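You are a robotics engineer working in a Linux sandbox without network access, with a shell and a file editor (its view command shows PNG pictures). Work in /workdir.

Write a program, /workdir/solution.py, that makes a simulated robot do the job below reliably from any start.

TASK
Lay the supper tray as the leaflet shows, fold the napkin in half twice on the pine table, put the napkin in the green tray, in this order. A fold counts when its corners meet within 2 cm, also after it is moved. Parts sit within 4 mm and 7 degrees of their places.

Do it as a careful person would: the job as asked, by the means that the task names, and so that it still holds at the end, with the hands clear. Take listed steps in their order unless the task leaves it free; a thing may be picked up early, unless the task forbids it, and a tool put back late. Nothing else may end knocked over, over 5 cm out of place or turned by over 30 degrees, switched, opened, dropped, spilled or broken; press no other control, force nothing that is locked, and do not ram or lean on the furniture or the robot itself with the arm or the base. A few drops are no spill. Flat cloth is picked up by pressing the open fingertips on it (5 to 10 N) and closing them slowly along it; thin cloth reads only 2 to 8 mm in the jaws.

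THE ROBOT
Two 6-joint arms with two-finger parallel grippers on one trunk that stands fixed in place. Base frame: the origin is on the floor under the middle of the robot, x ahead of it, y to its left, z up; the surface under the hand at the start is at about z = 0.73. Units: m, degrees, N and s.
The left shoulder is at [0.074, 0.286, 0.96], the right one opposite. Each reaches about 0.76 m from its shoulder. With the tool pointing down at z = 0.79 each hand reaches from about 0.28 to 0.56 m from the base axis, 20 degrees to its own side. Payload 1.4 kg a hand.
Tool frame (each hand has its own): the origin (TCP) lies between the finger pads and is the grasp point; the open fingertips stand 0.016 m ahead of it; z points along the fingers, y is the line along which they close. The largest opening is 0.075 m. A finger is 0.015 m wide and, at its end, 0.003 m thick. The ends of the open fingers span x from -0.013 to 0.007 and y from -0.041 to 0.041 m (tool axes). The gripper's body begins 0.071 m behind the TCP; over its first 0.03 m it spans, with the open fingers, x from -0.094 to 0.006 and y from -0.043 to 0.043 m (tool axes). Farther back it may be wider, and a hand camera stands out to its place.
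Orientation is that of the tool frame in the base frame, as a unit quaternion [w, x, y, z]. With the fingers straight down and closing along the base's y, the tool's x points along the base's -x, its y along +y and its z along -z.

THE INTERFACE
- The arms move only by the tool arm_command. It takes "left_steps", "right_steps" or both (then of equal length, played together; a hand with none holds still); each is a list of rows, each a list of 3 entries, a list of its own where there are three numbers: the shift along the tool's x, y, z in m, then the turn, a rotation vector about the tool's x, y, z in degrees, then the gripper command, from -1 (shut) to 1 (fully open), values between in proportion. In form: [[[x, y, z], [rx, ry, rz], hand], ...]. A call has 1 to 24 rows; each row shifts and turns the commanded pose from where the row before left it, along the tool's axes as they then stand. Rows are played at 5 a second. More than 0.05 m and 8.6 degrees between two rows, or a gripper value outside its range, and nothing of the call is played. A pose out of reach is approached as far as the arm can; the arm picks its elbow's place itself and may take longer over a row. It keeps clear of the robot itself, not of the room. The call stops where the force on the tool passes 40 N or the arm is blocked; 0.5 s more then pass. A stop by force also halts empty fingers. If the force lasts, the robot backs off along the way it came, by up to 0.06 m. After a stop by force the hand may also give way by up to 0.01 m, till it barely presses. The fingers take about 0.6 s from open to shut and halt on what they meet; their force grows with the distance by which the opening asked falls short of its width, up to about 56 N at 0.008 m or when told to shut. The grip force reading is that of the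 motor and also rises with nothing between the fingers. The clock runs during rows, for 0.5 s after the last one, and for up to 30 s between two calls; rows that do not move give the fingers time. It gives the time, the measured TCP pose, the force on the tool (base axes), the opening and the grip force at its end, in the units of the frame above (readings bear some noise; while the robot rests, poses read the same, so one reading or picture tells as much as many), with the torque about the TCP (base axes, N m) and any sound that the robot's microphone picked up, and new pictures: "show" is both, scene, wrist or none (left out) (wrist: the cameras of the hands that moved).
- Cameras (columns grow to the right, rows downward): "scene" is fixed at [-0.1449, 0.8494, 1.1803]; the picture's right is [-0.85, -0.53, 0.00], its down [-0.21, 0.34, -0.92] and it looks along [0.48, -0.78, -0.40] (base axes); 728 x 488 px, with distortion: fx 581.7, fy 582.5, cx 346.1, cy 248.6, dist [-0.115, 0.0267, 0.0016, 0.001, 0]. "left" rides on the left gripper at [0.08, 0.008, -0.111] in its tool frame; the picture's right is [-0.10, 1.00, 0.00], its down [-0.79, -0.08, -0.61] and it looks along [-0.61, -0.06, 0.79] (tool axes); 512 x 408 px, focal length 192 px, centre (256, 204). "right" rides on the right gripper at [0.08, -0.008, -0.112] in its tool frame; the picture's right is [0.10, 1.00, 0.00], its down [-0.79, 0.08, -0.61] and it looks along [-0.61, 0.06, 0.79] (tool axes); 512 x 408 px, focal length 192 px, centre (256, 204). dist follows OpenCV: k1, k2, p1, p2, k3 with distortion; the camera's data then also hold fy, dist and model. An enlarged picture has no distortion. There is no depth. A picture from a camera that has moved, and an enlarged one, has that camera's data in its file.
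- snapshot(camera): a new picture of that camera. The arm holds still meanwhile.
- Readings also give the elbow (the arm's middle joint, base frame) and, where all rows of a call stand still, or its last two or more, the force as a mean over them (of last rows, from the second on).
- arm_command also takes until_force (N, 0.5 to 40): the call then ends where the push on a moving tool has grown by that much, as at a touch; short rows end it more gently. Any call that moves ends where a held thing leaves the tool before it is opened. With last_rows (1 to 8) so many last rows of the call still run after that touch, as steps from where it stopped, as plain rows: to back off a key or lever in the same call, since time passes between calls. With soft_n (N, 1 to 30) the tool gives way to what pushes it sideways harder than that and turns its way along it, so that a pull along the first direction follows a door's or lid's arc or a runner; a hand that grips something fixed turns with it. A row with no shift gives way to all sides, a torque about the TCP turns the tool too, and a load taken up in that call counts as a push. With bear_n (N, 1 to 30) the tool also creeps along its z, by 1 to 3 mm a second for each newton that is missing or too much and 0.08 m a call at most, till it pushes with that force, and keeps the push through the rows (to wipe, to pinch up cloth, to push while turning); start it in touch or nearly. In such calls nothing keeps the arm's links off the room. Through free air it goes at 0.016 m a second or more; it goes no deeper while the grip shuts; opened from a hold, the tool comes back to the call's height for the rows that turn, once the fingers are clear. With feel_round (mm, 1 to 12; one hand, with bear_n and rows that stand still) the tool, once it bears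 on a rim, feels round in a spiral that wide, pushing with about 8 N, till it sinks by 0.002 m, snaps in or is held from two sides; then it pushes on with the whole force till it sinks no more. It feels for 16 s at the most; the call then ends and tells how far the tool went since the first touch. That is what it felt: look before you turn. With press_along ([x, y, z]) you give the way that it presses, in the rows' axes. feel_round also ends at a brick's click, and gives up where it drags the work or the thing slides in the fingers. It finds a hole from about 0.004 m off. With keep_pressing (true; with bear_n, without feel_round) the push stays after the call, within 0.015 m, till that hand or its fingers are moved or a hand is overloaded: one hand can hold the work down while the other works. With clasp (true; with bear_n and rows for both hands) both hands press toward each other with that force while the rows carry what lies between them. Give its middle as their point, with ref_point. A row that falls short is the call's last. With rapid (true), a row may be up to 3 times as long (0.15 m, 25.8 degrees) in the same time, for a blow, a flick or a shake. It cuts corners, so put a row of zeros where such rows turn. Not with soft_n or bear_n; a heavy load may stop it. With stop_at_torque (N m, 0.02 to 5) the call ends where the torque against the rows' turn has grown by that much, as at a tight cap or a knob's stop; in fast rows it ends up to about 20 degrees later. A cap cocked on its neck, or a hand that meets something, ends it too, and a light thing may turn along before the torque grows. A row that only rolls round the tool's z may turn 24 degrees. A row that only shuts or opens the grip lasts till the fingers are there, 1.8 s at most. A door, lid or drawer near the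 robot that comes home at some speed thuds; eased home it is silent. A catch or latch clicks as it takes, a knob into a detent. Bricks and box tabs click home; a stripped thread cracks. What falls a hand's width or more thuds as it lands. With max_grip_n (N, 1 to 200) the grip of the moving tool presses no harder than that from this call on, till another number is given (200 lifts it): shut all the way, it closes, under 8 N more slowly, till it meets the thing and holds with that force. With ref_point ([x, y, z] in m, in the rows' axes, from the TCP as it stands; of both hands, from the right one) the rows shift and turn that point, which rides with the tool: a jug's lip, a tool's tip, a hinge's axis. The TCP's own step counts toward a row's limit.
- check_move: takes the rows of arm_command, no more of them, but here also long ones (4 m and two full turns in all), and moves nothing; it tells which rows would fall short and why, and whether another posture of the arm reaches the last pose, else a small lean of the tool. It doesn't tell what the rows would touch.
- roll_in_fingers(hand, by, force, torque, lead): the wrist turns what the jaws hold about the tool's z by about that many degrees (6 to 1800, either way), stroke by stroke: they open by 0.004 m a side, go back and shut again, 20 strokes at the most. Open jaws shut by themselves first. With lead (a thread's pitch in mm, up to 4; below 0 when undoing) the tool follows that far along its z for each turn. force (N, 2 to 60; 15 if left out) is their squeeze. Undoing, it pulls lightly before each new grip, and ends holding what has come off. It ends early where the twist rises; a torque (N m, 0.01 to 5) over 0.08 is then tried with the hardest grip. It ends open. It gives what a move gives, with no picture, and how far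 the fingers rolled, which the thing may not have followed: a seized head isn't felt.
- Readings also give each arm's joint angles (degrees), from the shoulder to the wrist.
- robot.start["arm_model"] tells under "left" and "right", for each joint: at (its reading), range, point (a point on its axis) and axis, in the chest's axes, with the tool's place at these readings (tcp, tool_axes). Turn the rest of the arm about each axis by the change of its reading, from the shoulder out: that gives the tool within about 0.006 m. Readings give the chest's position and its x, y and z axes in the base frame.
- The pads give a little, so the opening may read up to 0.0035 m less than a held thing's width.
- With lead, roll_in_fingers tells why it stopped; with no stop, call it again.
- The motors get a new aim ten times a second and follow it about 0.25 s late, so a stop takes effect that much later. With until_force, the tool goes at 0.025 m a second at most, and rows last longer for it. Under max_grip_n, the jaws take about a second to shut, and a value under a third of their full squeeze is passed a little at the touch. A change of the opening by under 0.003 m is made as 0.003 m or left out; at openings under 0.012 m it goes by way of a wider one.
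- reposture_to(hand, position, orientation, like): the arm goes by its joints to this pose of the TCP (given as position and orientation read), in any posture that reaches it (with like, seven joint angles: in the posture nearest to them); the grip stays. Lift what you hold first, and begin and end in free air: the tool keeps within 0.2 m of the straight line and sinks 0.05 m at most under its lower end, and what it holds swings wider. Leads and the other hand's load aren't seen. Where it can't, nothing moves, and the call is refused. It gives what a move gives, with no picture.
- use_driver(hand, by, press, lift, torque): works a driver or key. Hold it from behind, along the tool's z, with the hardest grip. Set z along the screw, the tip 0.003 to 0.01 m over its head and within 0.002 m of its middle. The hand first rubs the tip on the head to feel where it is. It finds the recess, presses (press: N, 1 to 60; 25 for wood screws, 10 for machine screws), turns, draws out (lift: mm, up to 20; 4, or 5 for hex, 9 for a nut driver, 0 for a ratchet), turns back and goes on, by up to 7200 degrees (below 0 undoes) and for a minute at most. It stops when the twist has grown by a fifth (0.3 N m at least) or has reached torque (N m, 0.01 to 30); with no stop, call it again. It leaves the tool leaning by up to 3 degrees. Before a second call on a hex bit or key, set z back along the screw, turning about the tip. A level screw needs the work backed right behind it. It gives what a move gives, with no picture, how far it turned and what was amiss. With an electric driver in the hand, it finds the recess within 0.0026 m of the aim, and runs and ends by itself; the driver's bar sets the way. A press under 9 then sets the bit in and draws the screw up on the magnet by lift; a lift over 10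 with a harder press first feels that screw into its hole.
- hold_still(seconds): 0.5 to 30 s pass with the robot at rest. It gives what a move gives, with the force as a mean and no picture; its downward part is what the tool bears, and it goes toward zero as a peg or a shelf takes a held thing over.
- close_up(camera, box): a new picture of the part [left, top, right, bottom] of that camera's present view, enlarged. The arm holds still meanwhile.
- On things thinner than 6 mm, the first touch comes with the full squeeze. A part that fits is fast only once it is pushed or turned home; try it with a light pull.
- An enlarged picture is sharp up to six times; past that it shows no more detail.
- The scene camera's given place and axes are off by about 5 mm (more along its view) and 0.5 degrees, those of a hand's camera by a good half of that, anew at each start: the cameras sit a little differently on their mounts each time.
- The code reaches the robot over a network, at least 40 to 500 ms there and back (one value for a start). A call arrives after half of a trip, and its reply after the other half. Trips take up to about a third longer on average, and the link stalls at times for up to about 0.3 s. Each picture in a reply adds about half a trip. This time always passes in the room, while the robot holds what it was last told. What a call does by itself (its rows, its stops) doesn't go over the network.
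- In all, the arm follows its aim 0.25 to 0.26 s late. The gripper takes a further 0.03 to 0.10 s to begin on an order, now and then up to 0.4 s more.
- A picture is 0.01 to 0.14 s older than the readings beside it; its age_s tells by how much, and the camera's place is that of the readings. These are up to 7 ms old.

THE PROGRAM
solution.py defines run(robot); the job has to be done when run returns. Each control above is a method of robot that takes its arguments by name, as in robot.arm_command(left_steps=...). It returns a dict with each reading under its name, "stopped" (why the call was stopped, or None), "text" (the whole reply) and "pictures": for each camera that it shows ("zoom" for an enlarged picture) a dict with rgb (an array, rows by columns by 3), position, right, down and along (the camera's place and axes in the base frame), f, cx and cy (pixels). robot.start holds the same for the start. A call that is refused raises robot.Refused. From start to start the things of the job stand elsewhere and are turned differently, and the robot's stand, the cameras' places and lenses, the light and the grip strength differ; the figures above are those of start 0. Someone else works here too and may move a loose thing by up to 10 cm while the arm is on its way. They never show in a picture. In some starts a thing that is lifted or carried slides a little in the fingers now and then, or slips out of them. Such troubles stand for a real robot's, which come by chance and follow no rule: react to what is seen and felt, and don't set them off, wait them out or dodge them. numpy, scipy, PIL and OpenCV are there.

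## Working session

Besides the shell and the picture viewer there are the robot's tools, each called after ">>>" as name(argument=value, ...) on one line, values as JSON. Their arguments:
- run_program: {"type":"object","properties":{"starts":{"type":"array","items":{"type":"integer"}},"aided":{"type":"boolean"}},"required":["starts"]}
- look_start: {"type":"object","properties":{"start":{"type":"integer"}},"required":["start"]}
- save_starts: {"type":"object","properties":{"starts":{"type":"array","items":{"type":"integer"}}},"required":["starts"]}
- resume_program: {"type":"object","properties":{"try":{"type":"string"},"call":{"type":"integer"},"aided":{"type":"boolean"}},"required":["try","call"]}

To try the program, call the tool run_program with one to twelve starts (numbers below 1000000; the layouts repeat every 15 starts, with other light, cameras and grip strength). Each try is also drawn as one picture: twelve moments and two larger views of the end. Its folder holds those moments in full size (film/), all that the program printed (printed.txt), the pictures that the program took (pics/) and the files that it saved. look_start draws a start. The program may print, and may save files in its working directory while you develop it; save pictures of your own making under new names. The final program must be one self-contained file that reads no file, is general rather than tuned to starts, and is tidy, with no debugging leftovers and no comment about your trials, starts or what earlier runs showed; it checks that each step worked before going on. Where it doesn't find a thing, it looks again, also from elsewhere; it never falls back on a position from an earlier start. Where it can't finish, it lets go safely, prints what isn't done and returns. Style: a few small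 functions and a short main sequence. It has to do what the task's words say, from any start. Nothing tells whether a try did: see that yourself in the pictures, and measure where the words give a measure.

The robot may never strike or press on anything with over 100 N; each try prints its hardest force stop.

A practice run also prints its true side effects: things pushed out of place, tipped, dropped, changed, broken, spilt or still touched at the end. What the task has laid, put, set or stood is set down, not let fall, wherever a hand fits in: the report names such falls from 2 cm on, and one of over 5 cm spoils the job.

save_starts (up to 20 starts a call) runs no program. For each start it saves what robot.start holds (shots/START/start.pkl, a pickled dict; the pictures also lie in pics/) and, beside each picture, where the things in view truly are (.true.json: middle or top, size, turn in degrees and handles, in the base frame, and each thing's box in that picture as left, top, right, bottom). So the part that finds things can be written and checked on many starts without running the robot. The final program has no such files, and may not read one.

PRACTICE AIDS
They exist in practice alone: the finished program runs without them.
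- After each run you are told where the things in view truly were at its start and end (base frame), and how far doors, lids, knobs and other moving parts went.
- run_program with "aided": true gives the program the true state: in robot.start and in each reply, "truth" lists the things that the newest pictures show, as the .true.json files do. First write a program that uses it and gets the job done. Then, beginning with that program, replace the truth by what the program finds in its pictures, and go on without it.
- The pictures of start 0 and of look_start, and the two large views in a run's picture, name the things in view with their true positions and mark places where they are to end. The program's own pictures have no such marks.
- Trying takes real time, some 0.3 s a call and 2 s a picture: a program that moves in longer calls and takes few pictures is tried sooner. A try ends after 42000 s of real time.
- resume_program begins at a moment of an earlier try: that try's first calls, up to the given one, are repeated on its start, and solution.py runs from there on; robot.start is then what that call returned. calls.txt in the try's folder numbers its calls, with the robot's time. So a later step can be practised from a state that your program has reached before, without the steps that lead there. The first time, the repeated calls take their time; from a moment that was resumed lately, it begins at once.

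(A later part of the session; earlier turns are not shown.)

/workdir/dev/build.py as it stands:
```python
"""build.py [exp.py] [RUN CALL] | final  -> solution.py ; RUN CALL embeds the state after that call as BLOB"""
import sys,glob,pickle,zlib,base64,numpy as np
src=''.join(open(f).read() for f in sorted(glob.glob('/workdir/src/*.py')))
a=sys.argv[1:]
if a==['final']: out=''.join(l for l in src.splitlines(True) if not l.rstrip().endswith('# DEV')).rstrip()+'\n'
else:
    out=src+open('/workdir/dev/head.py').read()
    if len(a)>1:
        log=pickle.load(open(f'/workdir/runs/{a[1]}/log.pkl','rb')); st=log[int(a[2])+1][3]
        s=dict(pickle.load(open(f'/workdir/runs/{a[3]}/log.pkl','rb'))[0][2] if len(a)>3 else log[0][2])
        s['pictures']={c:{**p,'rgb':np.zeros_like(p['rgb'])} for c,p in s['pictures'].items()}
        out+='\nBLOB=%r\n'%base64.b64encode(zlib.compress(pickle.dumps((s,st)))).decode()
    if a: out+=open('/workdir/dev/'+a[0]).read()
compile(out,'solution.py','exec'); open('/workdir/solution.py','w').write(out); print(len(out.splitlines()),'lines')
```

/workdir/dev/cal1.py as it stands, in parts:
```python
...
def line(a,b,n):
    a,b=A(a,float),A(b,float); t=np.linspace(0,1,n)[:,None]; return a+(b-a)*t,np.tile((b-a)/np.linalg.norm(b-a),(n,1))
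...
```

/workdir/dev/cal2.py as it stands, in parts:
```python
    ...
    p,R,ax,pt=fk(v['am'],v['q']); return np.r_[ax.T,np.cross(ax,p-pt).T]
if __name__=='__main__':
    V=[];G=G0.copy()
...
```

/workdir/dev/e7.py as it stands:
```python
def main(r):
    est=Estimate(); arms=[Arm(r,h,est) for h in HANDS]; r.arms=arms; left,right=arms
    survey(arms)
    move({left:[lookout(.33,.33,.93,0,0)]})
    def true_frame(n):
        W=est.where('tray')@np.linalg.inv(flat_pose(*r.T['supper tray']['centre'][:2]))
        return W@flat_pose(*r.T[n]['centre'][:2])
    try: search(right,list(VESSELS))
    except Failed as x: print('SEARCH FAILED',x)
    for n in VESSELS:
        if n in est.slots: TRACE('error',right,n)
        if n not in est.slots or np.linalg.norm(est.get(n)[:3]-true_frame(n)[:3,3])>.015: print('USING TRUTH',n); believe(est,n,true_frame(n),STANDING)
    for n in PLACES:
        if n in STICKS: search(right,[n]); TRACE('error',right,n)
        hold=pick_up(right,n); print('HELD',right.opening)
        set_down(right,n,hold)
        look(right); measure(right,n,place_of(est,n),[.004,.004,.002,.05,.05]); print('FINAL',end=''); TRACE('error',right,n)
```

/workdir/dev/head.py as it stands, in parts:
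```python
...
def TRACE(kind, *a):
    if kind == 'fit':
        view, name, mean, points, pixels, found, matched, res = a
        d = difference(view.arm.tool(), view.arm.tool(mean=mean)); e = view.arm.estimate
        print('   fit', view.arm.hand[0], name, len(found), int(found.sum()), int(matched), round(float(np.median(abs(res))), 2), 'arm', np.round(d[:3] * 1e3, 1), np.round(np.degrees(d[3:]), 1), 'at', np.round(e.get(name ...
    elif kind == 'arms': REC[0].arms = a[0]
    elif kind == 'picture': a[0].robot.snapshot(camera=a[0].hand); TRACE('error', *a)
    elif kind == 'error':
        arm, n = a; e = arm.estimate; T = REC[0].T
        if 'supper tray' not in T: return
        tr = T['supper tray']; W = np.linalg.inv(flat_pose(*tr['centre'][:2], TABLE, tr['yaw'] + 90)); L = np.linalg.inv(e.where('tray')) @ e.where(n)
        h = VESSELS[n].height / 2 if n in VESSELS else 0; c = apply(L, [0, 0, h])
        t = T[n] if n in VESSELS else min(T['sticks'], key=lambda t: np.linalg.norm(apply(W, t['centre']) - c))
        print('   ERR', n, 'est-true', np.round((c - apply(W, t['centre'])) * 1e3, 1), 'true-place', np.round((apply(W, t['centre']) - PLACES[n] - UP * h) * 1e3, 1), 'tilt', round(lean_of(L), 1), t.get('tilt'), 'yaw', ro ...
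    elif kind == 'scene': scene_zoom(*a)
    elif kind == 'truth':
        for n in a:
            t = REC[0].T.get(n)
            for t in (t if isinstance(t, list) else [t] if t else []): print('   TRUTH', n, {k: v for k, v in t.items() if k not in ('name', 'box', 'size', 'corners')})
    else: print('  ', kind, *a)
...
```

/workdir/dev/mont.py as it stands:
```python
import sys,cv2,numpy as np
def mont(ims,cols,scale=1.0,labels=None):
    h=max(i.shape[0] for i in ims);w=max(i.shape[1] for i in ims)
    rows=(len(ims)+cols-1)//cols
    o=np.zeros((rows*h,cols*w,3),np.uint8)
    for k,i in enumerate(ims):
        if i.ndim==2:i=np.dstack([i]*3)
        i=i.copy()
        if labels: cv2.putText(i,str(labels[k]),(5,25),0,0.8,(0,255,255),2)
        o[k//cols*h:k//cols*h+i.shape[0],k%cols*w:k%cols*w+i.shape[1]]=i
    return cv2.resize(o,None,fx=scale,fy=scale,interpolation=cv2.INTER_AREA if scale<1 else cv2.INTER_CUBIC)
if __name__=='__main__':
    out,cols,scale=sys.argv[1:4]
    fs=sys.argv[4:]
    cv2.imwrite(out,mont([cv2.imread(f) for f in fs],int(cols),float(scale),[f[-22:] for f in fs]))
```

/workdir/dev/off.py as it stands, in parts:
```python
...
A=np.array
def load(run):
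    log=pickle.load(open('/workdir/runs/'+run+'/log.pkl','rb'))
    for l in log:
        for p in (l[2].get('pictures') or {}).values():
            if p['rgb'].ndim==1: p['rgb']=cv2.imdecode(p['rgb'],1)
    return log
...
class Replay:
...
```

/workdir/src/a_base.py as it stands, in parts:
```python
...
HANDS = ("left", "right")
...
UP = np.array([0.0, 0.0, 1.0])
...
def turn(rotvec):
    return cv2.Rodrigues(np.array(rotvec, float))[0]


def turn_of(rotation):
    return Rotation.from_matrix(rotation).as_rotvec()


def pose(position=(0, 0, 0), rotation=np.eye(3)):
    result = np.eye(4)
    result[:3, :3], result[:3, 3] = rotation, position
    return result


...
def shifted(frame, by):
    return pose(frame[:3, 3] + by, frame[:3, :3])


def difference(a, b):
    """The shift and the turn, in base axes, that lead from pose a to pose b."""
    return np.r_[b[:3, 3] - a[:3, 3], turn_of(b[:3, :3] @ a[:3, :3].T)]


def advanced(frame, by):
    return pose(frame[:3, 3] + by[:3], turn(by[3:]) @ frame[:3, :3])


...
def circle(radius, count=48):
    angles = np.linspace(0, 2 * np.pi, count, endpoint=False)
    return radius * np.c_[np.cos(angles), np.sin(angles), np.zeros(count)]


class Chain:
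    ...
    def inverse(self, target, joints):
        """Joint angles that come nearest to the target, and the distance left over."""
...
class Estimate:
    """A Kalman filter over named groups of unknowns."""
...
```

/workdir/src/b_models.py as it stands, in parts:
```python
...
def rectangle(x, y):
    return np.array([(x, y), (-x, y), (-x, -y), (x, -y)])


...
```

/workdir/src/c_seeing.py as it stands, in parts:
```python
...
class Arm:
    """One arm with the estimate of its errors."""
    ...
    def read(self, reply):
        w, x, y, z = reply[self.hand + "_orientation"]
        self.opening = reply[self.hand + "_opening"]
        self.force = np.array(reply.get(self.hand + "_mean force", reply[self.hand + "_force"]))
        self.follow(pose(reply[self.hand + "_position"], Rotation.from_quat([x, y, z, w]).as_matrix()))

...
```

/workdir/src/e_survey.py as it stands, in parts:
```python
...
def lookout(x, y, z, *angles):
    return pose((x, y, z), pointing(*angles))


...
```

```bash
cd /workdir; for s in 45 50 51 53 56 59; do echo == $s; grep -E "spot|ERR|LOST|HELD|wall|Failed|Error|TRUTH|FAILED" runs/009_start$s/out.txt | sed 's/  */ /g; s/ERR //; s/rice \|relish \|tea \|chopstick//g; s/est-true/e/; s/true-place/p/' | awk '/FINAL|spot|LOST|HELD|wall|Fail|FAIL|TRUTH/' ; done; tail -12 runs/009_start56/out.txt | cut -c1-200
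```

```text
== 45
 wall [-0.1977]
 spot bowl 0.85 0.67 [ 0.554 -0.228]
 spot dish 0.61 0.62 [ 0.618 -0.396]
 spot cup 0.71 0.06 [ 0.502 -0.352]
HELD 0.0
FINAL bowl e [-269. 75.5 4.5] p [269. -75.5 -4.5] tilt 0.0 0 yaw -0.0 174.0
 hold=pick_up(right,n); print('HELD',right.opening)
 raise Failed("a pose is out of reach")
<run_path>.Failed: a pose is out of reach
wall 202.43536710739136 cpu 14.389920297
== 50
 wall [-0.1971]
 spot bowl 0.8 0.72 [ 0.55 -0.182]
 spot dish 0.63 0.58 [ 0.692 -0.256]
 spot cup 0.32 0.37 [ 0.634 -0.382]
 spot cup 0.7 0.08 [ 0.692 -0.4 ]
HELD 0.0049
FINAL bowl e [-1.3 -0.5 -0.9] p [2. 0.5 0.5] tilt 0.8 0 yaw 0.0 1.0
HELD 0.0564
FINAL dish e [-2.2 -2.7 -1. ] p [-0. 1. 0.5] tilt 0.9 0 yaw -0.0 -9.0
HELD 0.0517
FINAL cup e [ 1.4 -0.7 -3.1] p [ 1. -0. 1.] tilt 0.4 0 yaw 0.0 149.0
 spot first  [ 0.743 0.346 -0.014 -15. ]
HELD 0.006
FINAL first  e [ 0.3 -28.5 -1.1] p [ 0.5 29. 1.5] tilt 1.7 0 yaw -0.2 90.0
 spot second  [ 0.712 0.316 0.022 -15. ]
HELD 0.0056
FINAL second  e [ 0.8 -0.3 -1. ] p [-2.5 0. 1.5] tilt 1.7 0 yaw -0.4 89.0
wall 841.9119639396667 cpu 26.258937843000002
== 51
 wall [-0.1975]
 spot bowl 0.83 0.67 [ 0.518 -0.212]
 spot dish 0.71 0.57 [ 0.722 -0.372]
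 spot cup 0.51 0.12 [ 0.5 -0.064]
 spot cup 0.35 0.1 [ 0.55 -0.106]
 spot cup 0.44 0.11 [ 0.434 -0.086]
 spot cup 0.47 0.13 [ 0.5 -0.044]
 spot cup 0.66 0.06 [ 0.5 -0.356]
HELD 0.0049
FINAL bowl e [-0.6 -0.7 -1. ] p [1. 0.5 0.5] tilt 0.4 0 yaw 0.0 -162.0
HELD 0.0559
FINAL dish e [-1.5 -1.6 -0.7] p [2. 1. 0.5] tilt 1.2 0 yaw 0.0 -168.0
HELD 0.0519
FINAL cup e [ 0.1 1.3 -1.4] p [-0. 0. 1.] tilt 1.1 0 yaw 0.0 15.0
 spot first  [ 0.674 0.328 -0.024 5. ]
HELD 0.0055
FINAL first  e [ 0.3 -1.6 -1.1] p [0.5 2. 1.5] tilt 1.4 0 yaw -0.5 89.0
 spot second  [ 0.663 0.29 -0.026 5. ]
HELD 0.0055
FINAL second  e [-0.2 -0.7 -1.1] p [-0.5 1. 1.5] tilt 1.5 0 yaw -0.1 90.0
wall 737.612934589386 cpu 26.484970982
== 53
 wall [-0.1968]
 spot bowl 0.77 0.67 [ 0.528 -0.2 ]
 spot dish 0.85 0.57 [ 0.444 -0.328]
 spot cup 0.53 0.05 [ 0.55 -0.344]
HELD 0.0051
FINAL bowl e [-0.6 -0.5 -1.4] p [ 1. -0.5 0.5] tilt 1.0 0 yaw 0.0 -134.0
HELD 0.0559
FINAL dish e [ 0.3 0.6 -0. ] p [ 0. -1. 0.5] tilt 0.1 0 yaw 0.0 145.0
HELD 0.0523
FINAL cup e [-0.4 0.1 -1.6] p [ 0. -1. 1.] tilt 0.9 0 yaw -0.0 -25.0
 spot first  [ 0.716 0.274 0.052 -1. ]
HELD 0.0056
FINAL first  e [ 1.5 -0.5 -1. ] p [-2.5 1. 1.5] tilt 1.5 0 yaw -0.7 89.0
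 spot second  [ 0.711 0.236 0.052 -1. ]
HELD 0.0055
FINAL second  e [ 0.7 -0.4 -1. ] p [-3.5 0. 1.5] tilt 1.6 0 yaw 0.0 90.0
wall 652.1530640125275 cpu 24.540359923
== 56
 wall [-0.2018]
 spot bowl 0.67 0.49 [ 0.568 -0.178]
 spot dish 0.78 0.6 [ 0.51 -0.41]
 spot cup 0.63 0.05 [ 0.518 -0.326]
HELD 0.0057
FINAL bowl e [-0.8 -1.3 -1.2] p [1. 1.5 0.5] tilt 0.5 0 yaw 0.0 -70.0
HELD 0.0559
FINAL dish e [-1.2 0.9 0.1] p [1. 1. 0.5] tilt 0.2 0 yaw -0.0 -57.0
HELD 0.0524
FINAL cup e [ 0.6 -1.3 -1.6] p [-2. -0. 1.] tilt 0.3 0 yaw -0.0 -178.0
 spot first  [ 0.657 0.23 0.018 11. ]
 hold=pick_up(right,n); print('HELD',right.opening)
 raise Failed(f"a move was stopped: {reply['stopped']}")
<run_path>.Failed: a move was stopped: right hand out of reach, approached as far as the arm can
wall 443.6331627368927 cpu 19.107897196
== 59
 wall [-0.1975]
 spot bowl 0.59 0.33 [ 0.626 -0.486]
 spot dish 0.66 0.59 [ 0.616 -0.27 ]
 spot cup 0.78 0.11 [ 0.484 -0.496]
HELD 0.0046
FINAL bowl e [-1. -0.7 -2.1] p [2. 0.5 4.5] tilt 7.4 9 yaw -0.0 57.0
HELD 0.055
FINAL dish e [-1.1 1.5 -0.7] p [ 1. -1. 0.5] tilt 0.3 0 yaw -0.0 0.0
HELD 0.0518
FINAL cup e [-1.3 0.9 -1.1] p [ 1. -2. 1.] tilt 1.3 0 yaw -0.0 -161.0
 spot first  [ 0.676 0.264 -0.04 25. ]
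HELD 0.0053
FINAL first  e [-0.4 0.4 -1.4] p [1.5 0. 1.5] tilt 0.5 0 yaw 0.1 90.0
 spot second  [ 0.592 0.294 -0.016 23. ]
HELD 0.0054
FINAL second  e [ 0.1 0.7 -1.4] p [-0.5 -1. 1.5] tilt 0.7 0 yaw 0.7 91.0
wall 784.3591856956482 cpu 24.212431124
  File "solution.py", line 950, in main
    hold=pick_up(right,n); print('HELD',right.opening)
  File "solution.py", line 826, in pick_up
    travel(arm, shifted(level(estimate.where(name)) @ pick @ hold, HOVER * UP), OPENINGS[name][0])
    ~~~~~~^^^^^^^^^^^^^^^^^^^^^^^^^^^^^^^^^^^^^^^^^^^^^^^^^^^^^^^^^^^^^^^^^^^^^^^^^^^^^^^^^^^^^^^^
  File "solution.py", line 864, in travel
    move({arm: [frame for frame in above if arm.room(frame) > 0] + [target]}, opening=opening)
    ~~~~^^^^^^^^^^^^^^^^^^^^^^^^^^^^^^^^^^^^^^^^^^^^^^^^^^^^^^^^^^^^^^^^^^^^^^^^^^^^^^^^^^^^^^
  File "solution.py", line 549, in move
    raise Failed(f"a move was stopped: {reply['stopped']}")
<run_path>.Failed: a move was stopped: right hand out of reach, approached as far as the arm can
wall 443.6331627368927 cpu 19.107897196
```

```bash
cd /workdir; ls runs/009_start53 runs/009_start53/film | head -40 | paste -s; sed -n '/^#5 /,/FINAL/p' runs/009_start59/out.txt | cut -c1-170 | sed 's/  */ /g'
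```

```text
runs/009_start53:	calls.txt	film	film.png	log.pkl	out.txt	pics	printed.txt	solution.py		runs/009_start53/film:	00_0s.png	01_15s.png	02_34s.png	03_46s.png	04_69s.png	05_79s.png	06_96s.png	07_110s.png	08_133s.png	09_148s.png	10_176s.png	11_186s.png
#5 t=26.8 l10 [0.334 0.326 0.924] F[-0.4, 0.0, -1.2] o=75.0 g=0
#6 t=29.8 r11 [ 0.471 -0.366 0.931] F[1.1, -0.7, 0.2] o=75.0 g=0
#7 snapshot {'camera': 'right'}
 fit r tray 43 43 43 0.1 arm [-1. 1.5 -1.2] [ 0.3 0.1 -0.1] at [ 0.3315 -0.3865 0.73 ] [ 0. 0. -0.1]
 wall [-0.1975]
 spot rice bowl 0.59 0.33 [ 0.626 -0.486]
 fit r rice bowl 33 33 33 0.12 arm [ 0.2 -0.1 -0.3] [0. 0.1 0. ] at [ 0.6264 -0.4858 0.73 ] [ 0. -0.2 -0. ]
 spot relish dish 0.66 0.59 [ 0.616 -0.27 ]
 fit r relish dish 41 41 39 0.41 arm [ 0.3 0.2 -0.3] [-0. 0.1 0. ] at [ 0.6145 -0.2719 0.73 ] [ 0.1 -0.2 0. ]
 spot tea cup 0.78 0.11 [ 0.484 -0.496]
 fit r tea cup 74 74 61 0.17 arm [-0.1 0.1 0.3] [-0. -0. -0.] at [ 0.484 -0.4957 0.7299] [ 0. -0. -0.]
 ERR rice bowl est-true [-3.9 2.5 0.5] true-place [ 277. -178.5 -4.5] tilt 0.2 0 yaw 0.1 58.0
 ERR relish dish est-true [-6.9 -2.7 0.5] true-place [260. 136. -4.5] tilt 0.2 0 yaw 0.1 57.0
 ERR tea cup est-true [-1.1 0.2 -0.1] true-place [124. -15. -4.] tilt 0.0 0 yaw 0.1 -146.0
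 plan rice bowl 1.57 tilt 0 spins 60 60 [-0.005 0.0483 0.0557]
#8 t=35.8 r11 [ 0.588 -0.464 0.84 ] F[-1.7, -0.3, 0.4] o=30.0 g=0
#9 snapshot {'camera': 'right'}
 fit r tray 37 37 37 0.1 arm [ 1.1 0.2 -0. ] [ 0. -0.1 -0.1] at [ 0.331 -0.3865 0.73 ] [ 0. 0. -0.2]
#10 close_up {'camera': 'right', 'box': [160, 75, 290, 211]}
 fit r rice bowl 44 44 44 0.09 arm [-0.4 0.3 -0.3] [ 0. 0. -0.] at [ 0.6298 -0.4896 0.73 ] [-0. 0.1 0. ]
#11 t=38.1 r2 [ 0.591 -0.468 0.821] F[0.4, -0.5, 0.5] o=30.0 g=0
 settle [-1.2 -2.7 -4.5 -0.2 0.6 -0.2]
#12 t=39.1 r1 [ 0.59 -0.471 0.816] F[-0.9, -0.8, 0.7] o=30.0 g=0
 settle [ 0.3 0.4 0.9 0. -0.3 -0. ]
#13 t=40.6 r3 [ 0.59 -0.468 0.786] F[3.9, -0.4, -0.8] o=30.0 g=0
 settle [-0.4 -1.9 0. -0.1 -0.1 -0.3]
#14 t=41.6 r1 [ 0.589 -0.47 0.785] F[-1.2, -0.1, -0.5] o=30.0 g=0
 settle [ 1.1 -0.2 1.8 -0.1 -0.3 -0.1]
#15 t=42.6 r1 [ 0.59 -0.471 0.785] F[-2.6, 0.5, -0.6] o=30.0 g=0
 settle [ 0.1 0.5 1.6 -0.1 -0. 0.2]
#16 t=43.6 r1 [ 0.59 -0.469 0.785] F[4.1, -0.4, -0.1] o=30.0 g=0
 settle [-0.3 -1.3 1.1 -0. -0.1 0. ]
#17 t=44.7 r1 [ 0.589 -0.471 0.785] F[5.5, -0.9, -0.4] o=30.0 g=0
#18 snapshot {'camera': 'right'}
 ERR rice bowl est-true [ 0.4 -1.3 0.5] true-place [ 277. -178.5 -4.5] tilt 0.1 0 yaw 0.2 58.0
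#19 t=48.0 {'max_grip_n': 30} r4 [ 0.59 -0.47 0.788] F[-3.5, 1.7, 0.3] o=5.0 g=54
 way 0.024 0.5 0.0 0.012
#20 t=49.6 r4 [ 0.587 -0.469 0.806] F[-1.6, 1.0, -1.7] o=4.6 g=30
#21 snapshot {'camera': 'right'}
 ERR rice bowl est-true [ 6.4 -1.3 -16.5] true-place [ 271. -178.5 12.5] tilt 0.1 2 yaw 0.2 57.0
#22 t=54.5 r18 [ 0.31 -0.285 0.812] F[0.9, -0.6, -1.8] o=4.6 g=29
HELD 0.0046
#23 snapshot {'camera': 'right'}
 fit r tray 152 97 89 0.11 arm [ 0.2 -1.5 1.3] [-0.1 0.2 0. ] at [ 0.3307 -0.3862 0.73 ] [ 0. 0. -0.2]
#24 close_up {'camera': 'right', 'box': [108, 86, 281, 251]}
 fit r rice bowl 34 34 33 0.21 arm [1. 0.2 0. ] [ 0. -0. 0.] at [ 0.3445 -0.3106 0.7551] [-0.6 1.8 0.3]
 ERR rice bowl est-true [-2.6 -0.4 -1.4] true-place [-6. -1.5 22.5] tilt 1.9 2 yaw 0.5 57.0
#25 t=56.8 r2 [ 0.317 -0.284 0.801] F[0.8, 1.0, -1.6] o=4.6 g=30
 settle [ 0.9 0.6 0.2 -0. -0.2 -0.2]
#26 t=57.8 r1 [ 0.316 -0.283 0.801] F[-0.1, -0.3, -0.6] o=4.6 g=30
 settle [ 1.7 -0.4 0.4 0. -0.3 -0.2]
#27 t=58.8 r1 [ 0.317 -0.284 0.801] F[-1.4, -0.5, -1.5] o=4.6 g=30
 settle [ 0.8 0.2 0.7 0. -0.3 0. ]
#28 t=59.8 r1 [ 0.318 -0.284 0.801] F[0.2, 0.6, -1.1] o=4.6 g=30
 settle [-0.4 -0.1 0.4 -0.1 0. -0.1]
#29 snapshot {'camera': 'right'}
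 fit r tray 76 76 76 0.11 arm [0.2 0.6 0. ] [-0. 0.1 0.1] at [ 0.3317 -0.386 0.73 ] [ 0. 0. -0.2]
#30 close_up {'camera': 'right', 'box': [111, 83, 286, 249]}
 fit r rice bowl 34 33 32 0.18 arm [0.1 0. 0. ] [ 0. -0. 0.] at [ 0.354 -0.3082 0.7458] [-0.1 0.5 0. ]
 ERR rice bowl est-true [-2.9 -1.1 -0.7] true-place [ 3. 1.5 12.5] tilt 0.5 0 yaw 0.2 57.0
#31 t=61.9 r1 [ 0.318 -0.284 0.798] F[-0.2, -0.5, 0.3] o=4.6 g=30
 settle [ 0.2 -0.3 -0.8 -0.1 -0. -0.2]
#32 t=63.1 r1 [ 0.317 -0.284 0.797] F[-0.5, 0.0, -1.2] o=4.6 g=30
 settle [ 0.8 -0.2 -0.4 -0.1 -0. -0.2]
#33 t=64.1 r1 [ 0.316 -0.285 0.795] F[-0.5, 0.0, -0.7] o=4.6 g=29
 settle [ 1.8 0.6 1.8 0.1 -0.4 0.1]
#34 t=65.2 r1 [ 0.317 -0.285 0.796] F[-0.4, 0.1, -1.1] o=4.6 g=29
 settle [ 1.1 0.3 1.4 0.1 -0.3 -0. ]
#35 t=66.2 r1 [ 0.318 -0.284 0.796] F[0.8, -0.1, -1.6] o=4.6 g=30
#36 t=67.6 r3 [ 0.32 -0.284 0.793] F[-2.0, 0.2, 5.9] o=4.6 g=30
#37 snapshot {'camera': 'right'}
 ERR rice bowl est-true [-4.9 -0.1 5.3] true-place [5. 0.5 6.5] tilt 0.5 2 yaw 0.2 56.0
#38 t=69.7 r2 [ 0.318 -0.284 0.79 ] F[0.3, 0.3, 0.5] o=20.2 g=0
#39 t=71.5 r5 [ 0.317 -0.285 0.835] F[0.6, 0.0, -1.6] o=20.2 g=0
#40 snapshot {'camera': 'right'}
 fit r tray 87 87 87 0.1 arm [0.2 0.2 0.3] [-0. 0. 0.1] at [ 0.3318 -0.3859 0.73 ] [ 0. 0. -0.2]
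#41 close_up {'camera': 'right', 'box': [155, 79, 290, 217]}
 fit r rice bowl 41 41 41 0.17 arm [-1.8 0.1 -0.1] [-0. 0.1 -0. ] at [ 0.3566 -0.3086 0.7366] [ 0.4 -7.4 -0.2]
FINAL ERR rice bowl est-true [-1. -0.7 -2.1] true-place [2. 0.5 4.5] tilt 7.4 9 yaw -0.0 57.0
```

View /workdir/runs/009_start53/film.png

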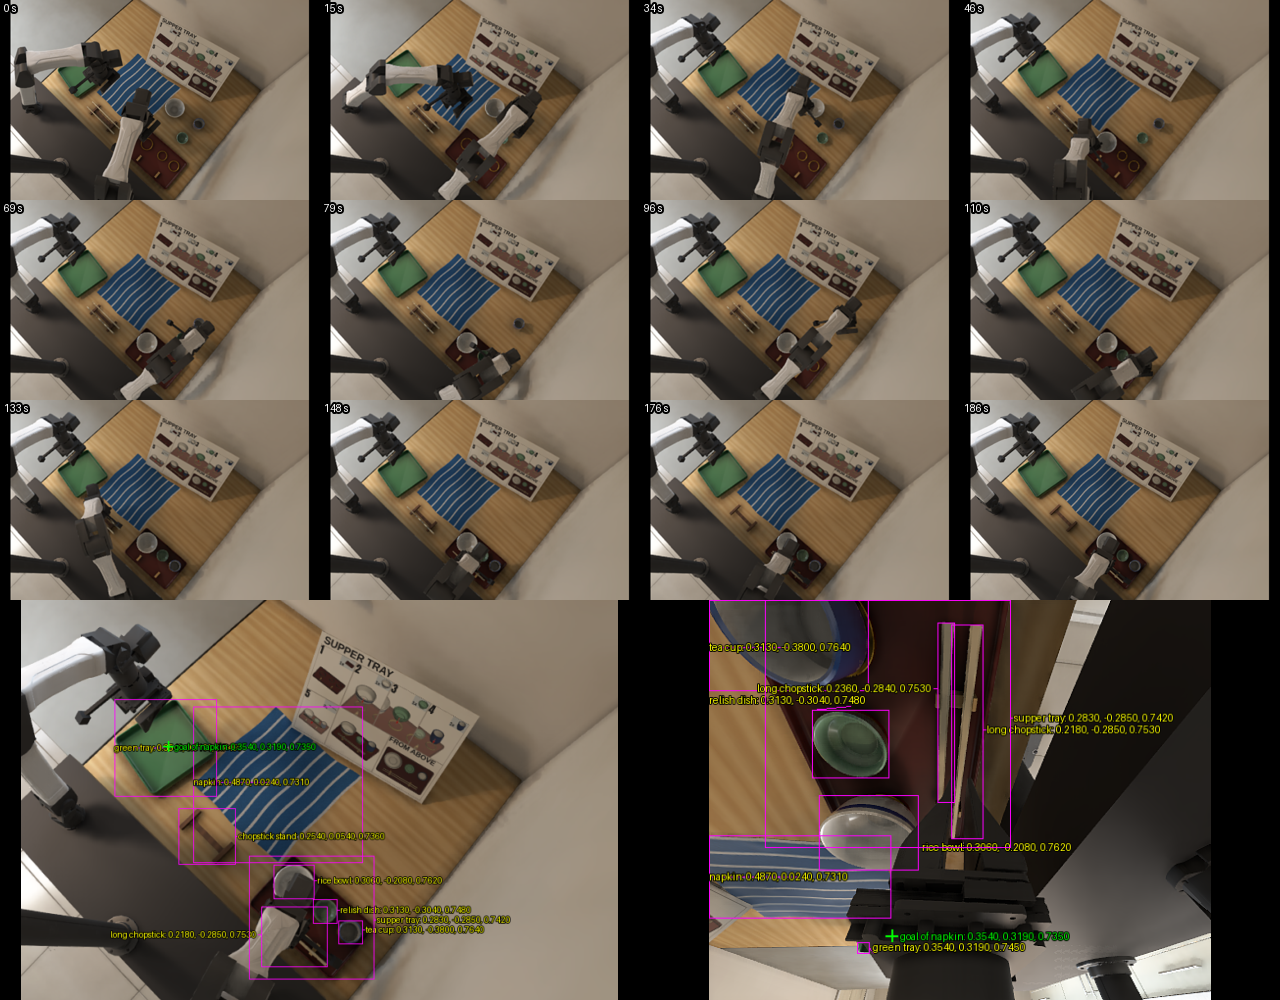

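```bash
cd /workdir; sed -n '/spot first/,$p' runs/009_start53/out.txt | grep -v "settle\|snapshot" | cut -c1-170 | sed 's/  */ /g; s/chopstick//' | grep -v " r1 "
```

```text
 spot first  [ 0.716 0.274 0.052 -1. ]
 fit r first  64 64 64 0.22 arm [ 0.1 0.2 -0.3] [ 0. -0. 0.] at [0.2736 0.0504 0.7466] [ 0.3 -0. -1.8]
 ERR first  est-true [ 1.4 2.6 -0.4] true-place [ 40.5 338. -4.5] tilt 0.3 0 yaw -2.0 88.0
 plan first  1.82 tilt 10 spins 0.0 0.0 [-0. -0.0148 0.0118]
#104 t=125.2 r7 [0.275 0.03 0.81 ] F[-1.4, -1.8, 1.1] o=21.5 g=0
#106 close_up {'camera': 'right', 'box': [236, 0, 300, 231]}
 fit r first  64 64 64 0.18 arm [ 0. 0.1 -1.3] [-0.1 0. -0. ] at [0.2739 0.0503 0.7468] [ 0.4 -0.1 -1.9]
#107 t=126.6 r2 [0.275 0.03 0.791] F[-0.1, 0.2, 1.0] o=21.5 g=0
#109 t=128.7 r3 [0.275 0.03 0.761] F[-0.1, -0.5, 1.0] o=21.5 g=0
 ERR first  est-true [ 1.7 2.6 -0.2] true-place [ 40.5 338. -4.5] tilt 0.4 0 yaw -2.2 88.0
#112 t=132.5 {'max_grip_n': 30} r4 [0.276 0.029 0.755] F[-0.1, -0.3, 0.7] o=5.6 g=31
 way 0.024 0.75 -0.02 0.012
#113 t=134.4 r4 [0.274 0.028 0.776] F[1.1, 1.0, -0.2] o=5.6 g=28
 ERR first  est-true [ 4.7 3.6 -20.2] true-place [ 37.5 337. 15.5] tilt 0.4 1 yaw -2.2 88.0
#115 t=138.8 r18 [ 0.232 -0.298 0.787] F[1.5, 0.5, -0.8] o=5.6 g=28
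HELD 0.0056
 fit r tray 40 40 40 0.15 arm [0.3 0.5 1.1] [ 0. -0.1 0. ] at [ 0.2836 -0.2903 0.73 ] [0. 0. 0.2]
#117 close_up {'camera': 'right', 'box': [234, 0, 316, 267]}
 fit r first  25 25 25 0.08 arm [-0. 0. -0.] [ 0. -0. -0.] at [ 0.2343 -0.2896 0.7803] [-2.9 -2.9 0.1]
 ERR first  est-true [ 0.6 -0.2 -2.7] true-place [ 0.5 1. 31.5] tilt 4.1 1 yaw -0.1 90.0
#118 t=140.3 r2 [ 0.226 -0.298 0.771] F[-1.3, -0.3, 0.5] o=5.6 g=27
 fit r tray 39 34 34 0.17 arm [-0.3 0. 0. ] [ 0. 0. -0.] at [ 0.2836 -0.2902 0.73 ] [0. 0. 0.2]
#121 close_up {'camera': 'right', 'box': [234, 0, 319, 266]}
 fit r first  25 25 25 0.07 arm [-0. -0. -0.] [-0. -0. 0.] at [ 0.2329 -0.2903 0.7636] [-0. -0.1 0.2]
 ERR first  est-true [ 0.2 0.1 -2.4] true-place [-0.5 0. 14.5] tilt 0.1 4 yaw -0.1 90.0
#127 t=147.0 r3 [ 0.232 -0.297 0.76 ] F[-0.1, 0.7, 4.5] o=5.6 g=28
 ERR first  est-true [ 0.2 -0.9 8.6] true-place [-0.5 1. 3.5] tilt 0.1 3 yaw -0.1 89.0
#129 t=148.4 r2 [ 0.228 -0.298 0.758] F[-0.8, -0.5, 0.7] o=10.0 g=0
#130 t=150.0 r5 [ 0.23 -0.298 0.806] F[-0.2, 1.3, -1.0] o=10.0 g=0
 fit r tray 42 40 40 0.1 arm [1. 0.2 0.5] [ 0.1 -0.1 0. ] at [ 0.2836 -0.2902 0.73 ] [0. 0. 0.2]
#132 close_up {'camera': 'right', 'box': [235, 0, 299, 234]}
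 fit r first  42 41 41 0.1 arm [ 0.2 -0.1 -0. ] [0. 0. 0.] at [ 0.2323 -0.29 0.752 ] [-1. -1.2 -0.5]
FINAL ERR first  est-true [ 1.5 -0.5 -1. ] true-place [-2.5 1. 1.5] tilt 1.5 0 yaw -0.7 89.0
#133 t=153.3 r11 [ 0.239 -0.01 0.93 ] F[-1.5, -2.2, -0.5] o=74.7 g=0
 fit r green tray 37 37 37 0.0 arm [-0. 0.1 0.1] [ 0. -0. 0.] at [0.3516 0.3181 0.73 ] [ 0. 0. -10.3]
 spot second  [ 0.711 0.236 0.052 -1. ]
 fit r second  64 64 64 0.11 arm [ 0. 0.1 -0.2] [ 0. -0. 0.] at [0.2354 0.0521 0.7466] [ 0.2 0. -1.9]
 ERR second  est-true [ 1.1 2.6 -0.5] true-place [ 13.5 340. -4.5] tilt 0.2 0 yaw -2.2 88.0
 plan second  1.67 tilt 0 spins 0.0 0.0 [-0. -0.012 0.012]
#135 t=158.1 r7 [0.24 0.031 0.811] F[-1.3, -2.3, 0.0] o=21.2 g=0
#137 close_up {'camera': 'right', 'box': [237, 0, 301, 248]}
 fit r second  64 64 64 0.23 arm [-0. 0.2 -1.9] [-0.1 0. -0. ] at [0.2355 0.052 0.7469] [ 0.5 -0.1 -1.9]
#138 t=159.5 r2 [0.241 0.032 0.794] F[1.1, 1.9, -0.3] o=21.2 g=0
#141 t=162.3 r3 [0.239 0.033 0.763] F[0.5, 0.4, 0.6] o=21.2 g=0
 ERR second  est-true [ 1.3 2.5 -0.2] true-place [ 13.5 340. -4.5] tilt 0.5 0 yaw -2.1 88.0
#146 t=166.9 {'max_grip_n': 30} r4 [0.24 0.032 0.76 ] F[-0.1, 0.4, 1.7] o=5.5 g=30
 way 0.024 0.5 0.0 0.012
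#147 t=168.4 r4 [0.239 0.03 0.78 ] F[0.1, -0.1, 0.2] o=5.5 g=30
 ERR second  est-true [ 2.3 3.5 -19.2] true-place [ 12.5 339. 14.5] tilt 0.5 0 yaw -2.1 88.0
#149 t=172.8 r18 [ 0.221 -0.299 0.787] F[1.5, 0.7, -2.0] o=5.5 g=31
HELD 0.0055
 fit r tray 40 37 37 0.09 arm [0.7 0.4 0.7] [ 0. -0.1 0. ] at [ 0.2838 -0.2903 0.73 ] [0. 0. 0.3]
#151 close_up {'camera': 'right', 'box': [232, 0, 308, 285]}
 fit r second  26 26 26 0.08 arm [-0. -0. -0.] [ 0. -0. -0.] at [ 0.2245 -0.2902 0.7787] [-2.4 -2.2 0.4]
 ERR second  est-true [ 0.7 0.4 -1.3] true-place [ 1.5 0. 28.5] tilt 3.3 1 yaw 0.2 90.0
#152 t=174.2 r2 [ 0.217 -0.3 0.772] F[-1.2, 0.3, 0.8] o=5.5 g=31
 fit r tray 38 38 38 0.12 arm [-0.3 -0.3 0.2] [ 0. -0. -0.1] at [ 0.2838 -0.2904 0.73 ] [0. 0. 0.3]
#158 close_up {'camera': 'right', 'box': [233, 0, 310, 282]}
 fit r second  26 26 26 0.07 arm [-0. -0. -0.] [ 0. -0. 0.] at [ 0.2232 -0.2904 0.7647] [ 0.2 -1. 0. ]
 ERR second  est-true [ 0.4 0.3 -0.3] true-place [ 0.5 0. 13.5] tilt 1.0 4 yaw -0.2 90.0
#163 t=182.4 r3 [ 0.22 -0.299 0.76 ] F[0.4, 0.9, 3.8] o=5.6 g=30
 ERR second  est-true [ 1.4 0.3 11.7] true-place [-0.5 0. 1.5] tilt 1.0 2 yaw -0.2 90.0
#165 t=183.8 r2 [ 0.216 -0.299 0.758] F[0.4, 0.7, -0.2] o=9.9 g=0
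#166 t=185.5 r5 [ 0.219 -0.299 0.807] F[0.1, 0.1, -0.4] o=9.9 g=0
 fit r tray 39 37 37 0.09 arm [0.6 0.1 0.5] [-0. -0.1 0. ] at [ 0.2838 -0.2904 0.73 ] [0. 0. 0.3]
#168 close_up {'camera': 'right', 'box': [234, 0, 298, 249]}
 fit r second  46 46 46 0.15 arm [ 0.4 0.1 -0. ] [ 0. 0. -0.] at [ 0.2198 -0.291 0.752 ] [-0.9 -1.4 0.3]
FINAL ERR second  est-true [ 0.7 -0.4 -1. ] true-place [-3.5 0. 1.5] tilt 1.6 0 yaw 0.0 90.0
wall 652.1530640125275 cpu 24.540359923
```

```bash
cd /workdir/dev; cat > t8.py <<'EOF'
from off import *
import matplotlib; matplotlib.use('Agg'); import matplotlib.pyplot as plt
def series(run,h='right'):
    log=pickle.load(open('/workdir/runs/'+run+'/log.pkl','rb')); a=Arm(Replay(log),h,Estimate()); aim=a.reading; qc=a.joints; out=[]
    for i,(n,k,r,_) in enumerate(log):
        if h+'_steps' not in k: continue
        Q=[]
        for s in k[h+'_steps']:
            aim=aim@pose(s[0],turn(np.radians(s[1]))); qc=a.chain.inverse(aim,qc)[0]; Q.append(qc)
        q0=a.joints; a.read(r); out.append((i,A(Q),q0,a.joints,r[h+'_opening'],r[h+'_force']))
        if r['stopped']: break
    return out
if __name__=='__main__':
    runs=['009_start53','009_start50','009_start59']
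    f,ax=plt.subplots(len(runs),6,figsize=(16,7))
    for r,run in enumerate(runs):
        S=series(run); lag=np.degrees([s[1][-1]-s[3] for s in S]); mv=np.degrees([s[3]-s[2] for s in S])
        for j in range(6): ax[r,j].scatter(np.arcsinh(mv[:,j]*10),lag[:,j],s=8,c=range(len(S))); ax[r,j].grid(); ax[r,j].set_ylim(-1,1)
    plt.tight_layout(); plt.savefig('m1.jpg',dpi=85)
EOF
python3 t8.py
```

```text
Traceback (most recent call last):
  File "/workdir/dev/t8.py", line 2, in <module>
    import matplotlib; matplotlib.use('Agg'); import matplotlib.pyplot as plt
    ^^^^^^^^^^^^^^^^^
ModuleNotFoundError: No module named 'matplotlib'
```

View /workdir/dev/m1.jpg

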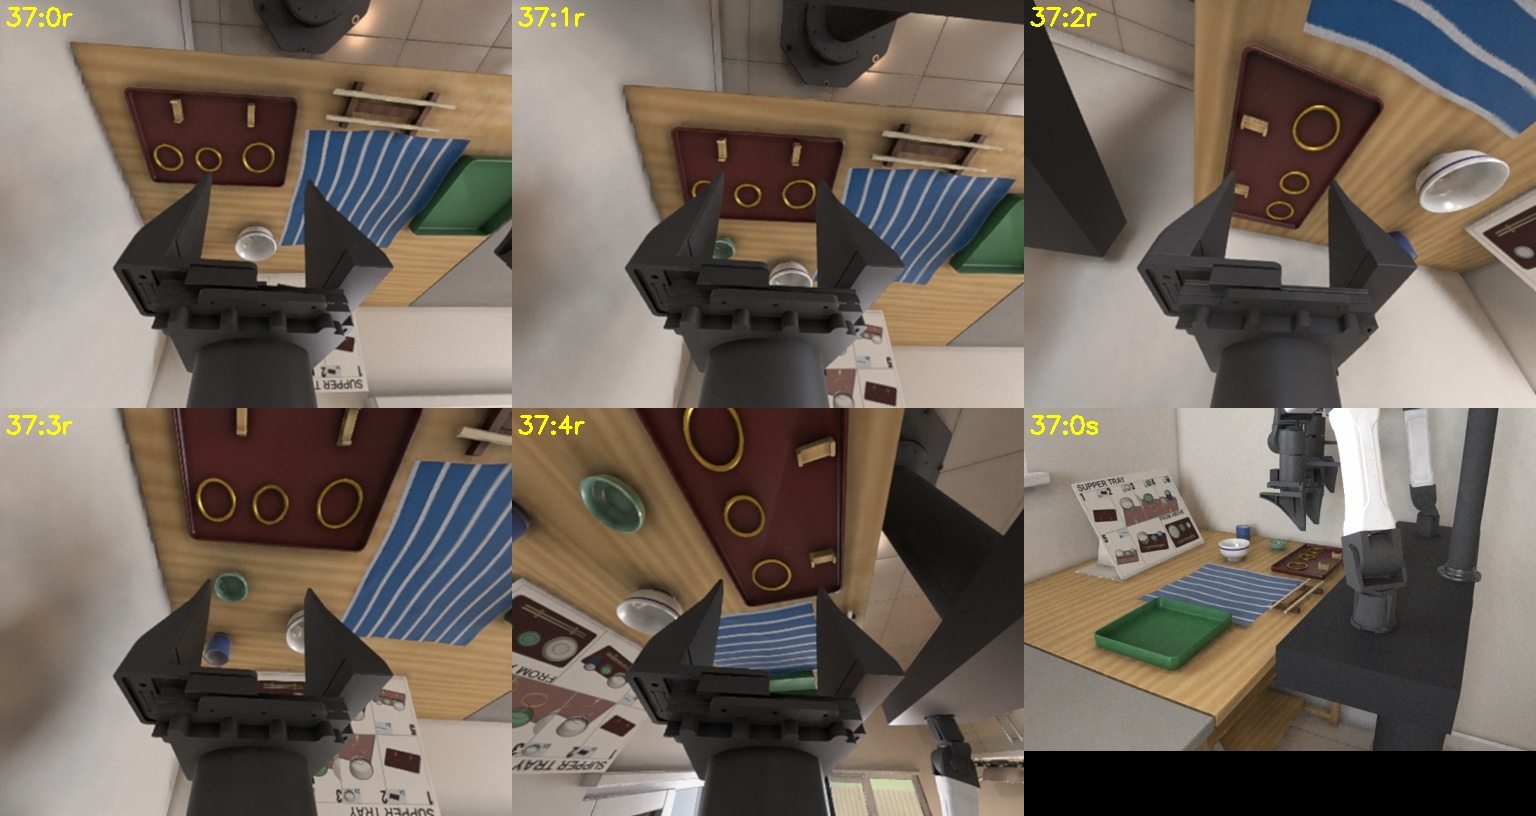

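```bash
cd /workdir/dev; python3 - <<'EOF'
s=open('t8.py').read().replace("import matplotlib; matplotlib.use('Agg'); import matplotlib.pyplot as plt\n","")
s=s[:s.index("if __name__")]+'''if __name__=='__main__':
    runs=['009_start53','009_start50','009_start59']; im=np.full((200*len(runs),1200,3),255,np.uint8)
    for r,run in enumerate(runs):
        S=series(run); lag=np.degrees([s[1][-1]-s[3] for s in S]); mv=np.degrees([s[3]-s[2] for s in S])
        for j in range(6):
            x0,y0=200*j+100,200*r+100; cv2.rectangle(im,(x0-100,y0-100),(x0+100,y0+100),(0,0,0))
            for g in(-50,0,50): cv2.line(im,(x0-100,y0+g),(x0+100,y0+g),(210,210,210))
            for m,l in zip(mv[:,j],lag[:,j]): cv2.circle(im,(int(x0+13*np.arcsinh(m*10)),int(y0-100*np.clip(l,-1,1))),2,(200,0,0),-1)
    cv2.imwrite('m1.jpg',im)
    for s in series('009_start53'):
        if 118<=s[0]<=130: print(s[0],'cmd-q',np.degrees(s[1][-1]-s[3]).round(2),'moved',np.degrees(s[3]-s[2]).round(2),s[5])
'''
open('t8.py','w').write(s)
EOF
python3 t8.py
```

```text
118 cmd-q [-0.06  0.22 -0.8   0.62  0.01  0.05] moved [-3.02  6.25 -0.52 -1.68 -2.96 -3.57] [-1.3, -0.3, 0.5]
119 cmd-q [-0.22 -0.18 -0.54  0.72 -0.08 -0.21] moved [ 0.25  0.85 -0.83 -0.54  0.05  0.72] [0.1, -0.5, 1.1]
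122 cmd-q [ 0.02  0.54 -0.58  0.82  0.03 -0.41] moved [-0.17  0.46  0.34 -0.84  0.09 -0.08] [-0.5, 0.0, 0.8]
123 cmd-q [-0.04 -0.22 -0.24  0.34  0.07 -0.  ] moved [ 0.23  1.48 -0.56  0.24 -0.03 -0.4 ] [0.2, 0.0, 0.7]
124 cmd-q [-0.01 -0.41 -0.22  0.61  0.13  0.25] moved [-0.11 -0.5   0.25 -0.65 -0.04  0.08] [2.1, -1.1, -0.4]
125 cmd-q [ 0.14 -0.18 -0.33  0.73  0.27  0.53] moved [-0.11 -0.42  0.16  0.03 -0.08 -0.01] [1.1, 0.4, -0.6]
126 cmd-q [ 0.02 -0.18 -0.23  0.81  0.29  0.07] moved [ 0.26  0.21 -0.19  0.03  0.1   0.75] [0.4, -0.3, -0.4]
127 cmd-q [-0.24  0.73 -0.11  0.13  0.07 -0.6 ] moved [-0.    1.78  0.44 -2.25 -0.    0.24] [-0.1, 0.7, 4.5]
129 cmd-q [-0.05 -0.01 -0.21  0.07  0.08 -0.21] moved [-0.2   0.73  0.1   0.05 -0.01 -0.38] [-0.8, -0.5, 0.7]
130 cmd-q [ 0.08 -0.2  -0.76  1.26  0.05 -0.37] moved [ -0.12 -11.97  -3.85  15.36   0.03  -0.07] [-0.2, 1.3, -1.0]
```

View /workdir/dev/m1.jpg

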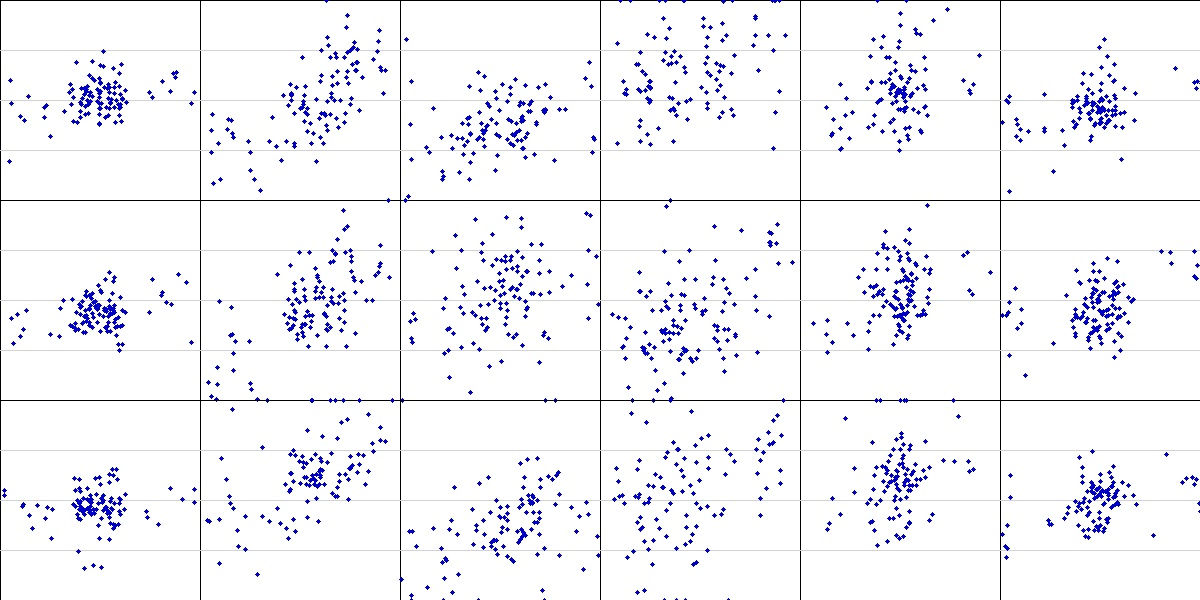

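```bash
cd /workdir/dev; cat > e8.py <<'EOF'
def main(r):
    est=Estimate(); arms=[Arm(r,h,est) for h in HANDS]; r.arms=arms; left,right=arms
    cmd=[right.reading]
    def go(target,n,extra=0):
        rows=[]; b=cmd[0]; w=difference(b,target)
        for i in range(n):
            p=advanced(b,w*(i+1)/n); s=np.linalg.inv(cmd[0])@p; cmd[0]=p; rows.append([s[:3,3].tolist(),np.degrees(turn_of(s[:3,:3])).tolist(),1])
        x=r.arm_command(right_steps=rows+[[[0,0,0],[0,0,0],1]]*extra); right.read(x)
        print('E t=%.1f n=%d'%(x['t'],n+extra),(w[:3]*1e3).round(1),'off',(difference(cmd[0],right.reading)[:3]*1e3).round(1),np.degrees(right.chain.inverse(cmd[0],right.joints)[0]-right.joints).round(2))
    for p in (lookout(.36,-.28,.84,30,0),lookout(.23,-.30,.84,90,0)):
        go(p,14)
        for _ in range(3): go(p,1)
        for d,n in (((0,0,-.012),3),((.002,0,0),1),((0,.002,0),1),((-.001,-.001,0),1),((0,0,.02),3)):
            p=shifted(p,A(d)); go(p,n)
            for _ in range(2): go(p,1)
        p=shifted(p,-UP*.012); go(p,12); go(p,1)
EOF
python3 build.py e8.py
```

```text
951 lines
```

>>> run_program(starts=[53,59], aided=true)

```text
start 53: the program ran to its end; ended at 45 s after 42 calls; force stops 0; side effects: none; picture: runs/010_start53/film.png
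truly, at the start (base frame, m): rice bowl middle [0.533, -0.195, 0.757], turned -135.0 degrees; relish dish middle [0.445, -0.322, 0.743], turned 145.0 degrees; tea cup middle [0.55, -0.338, 0.759], turned -26.0 degrees; long chopstick middle [0.235, 0.055, 0.747], turned 88.0 degrees; long chopstick middle [0.273, 0.053, 0.747], turned 88.0 degrees; napkin middle [0.487, 0.024, 0.731], its own corners [[0.653, -0.145, 0.731], [0.654, 0.178, 0.731], [0.331, 0.186, 0.731], [0.33, -0.137, 0.731]], 100% lying open; pine table top [0.548, -0.01, 0.73], turned 90.0 degrees; basket top [0.354, 0.319, 0.735], turned -100.0 degrees; chopstick stand middle [0.254, 0.054, 0.736], turned -92.0 degrees; supper tray middle [0.283, -0.285, 0.742], turned -90.0 degrees; green tray middle [0.354, 0.319, 0.745], turned -100.0 degrees
truly, at the end (base frame, m): rice bowl middle [0.533, -0.195, 0.757], turned -135.0 degrees; relish dish middle [0.445, -0.322, 0.743], turned 145.0 degrees; tea cup middle [0.55, -0.338, 0.759], turned -26.0 degrees; long chopstick middle [0.235, 0.055, 0.747], turned 88.0 degrees; long chopstick middle [0.273, 0.053, 0.747], turned 88.0 degrees; napkin middle [0.487, 0.024, 0.731], its own corners [[0.653, -0.145, 0.731], [0.654, 0.178, 0.731], [0.331, 0.186, 0.731], [0.33, -0.137, 0.731]], 100% lying open; pine table top [0.548, -0.01, 0.73], turned 90.0 degrees; basket top [0.354, 0.319, 0.735], turned -100.0 degrees; supper tray middle [0.283, -0.285, 0.742], turned -90.0 degrees; chopstick stand middle [0.254, 0.054, 0.736], turned -92.0 degrees; green tray middle [0.354, 0.319, 0.745], turned -100.0 degrees

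start 59: the program ran to its end; ended at 54 s after 42 calls; force stops 0; side effects: none; picture: runs/010_start59/film.png
truly, at the start (base frame, m): rice bowl middle [0.632, -0.486, 0.757], turned 58.0 degrees; relish dish middle [0.623, -0.267, 0.743], turned 57.0 degrees; tea cup middle [0.487, -0.494, 0.759], turned -146.0 degrees; long chopstick middle [0.266, -0.039, 0.747], turned 115.0 degrees; long chopstick middle [0.301, -0.023, 0.747], turned 115.0 degrees; napkin middle [0.518, -0.054, 0.731], its own corners [[0.684, -0.222, 0.731], [0.684, 0.1, 0.731], [0.365, 0.099, 0.753], [0.362, -0.216, 0.731]], 100% lying open; pine table top [0.598, -0.11, 0.73], turned 90.0 degrees; basket top [0.373, 0.207, 0.735], turned -82.0 degrees; chopstick stand middle [0.284, -0.031, 0.736], turned -65.0 degrees; supper tray middle [0.333, -0.385, 0.742], turned -90.0 degrees; green tray middle [0.373, 0.207, 0.745], turned -82.0 degrees
truly, at the end (base frame, m): rice bowl middle [0.632, -0.486, 0.757], turned 58.0 degrees; relish dish middle [0.623, -0.267, 0.743], turned 57.0 degrees; tea cup middle [0.487, -0.494, 0.759], turned -146.0 degrees; long chopstick middle [0.266, -0.039, 0.747], turned 115.0 degrees; long chopstick middle [0.301, -0.023, 0.747], turned 115.0 degrees; napkin middle [0.518, -0.054, 0.731], its own corners [[0.684, -0.222, 0.731], [0.684, 0.1, 0.731], [0.365, 0.099, 0.753], [0.362, -0.216, 0.731]], 100% lying open; pine table top [0.598, -0.11, 0.73], turned 90.0 degrees; basket top [0.373, 0.207, 0.735], turned -82.0 degrees; supper tray middle [0.333, -0.385, 0.742], turned -90.0 degrees; chopstick stand middle [0.284, -0.031, 0.736], turned -65.0 degrees; green tray middle [0.373, 0.207, 0.745], turned -82.0 degrees
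```

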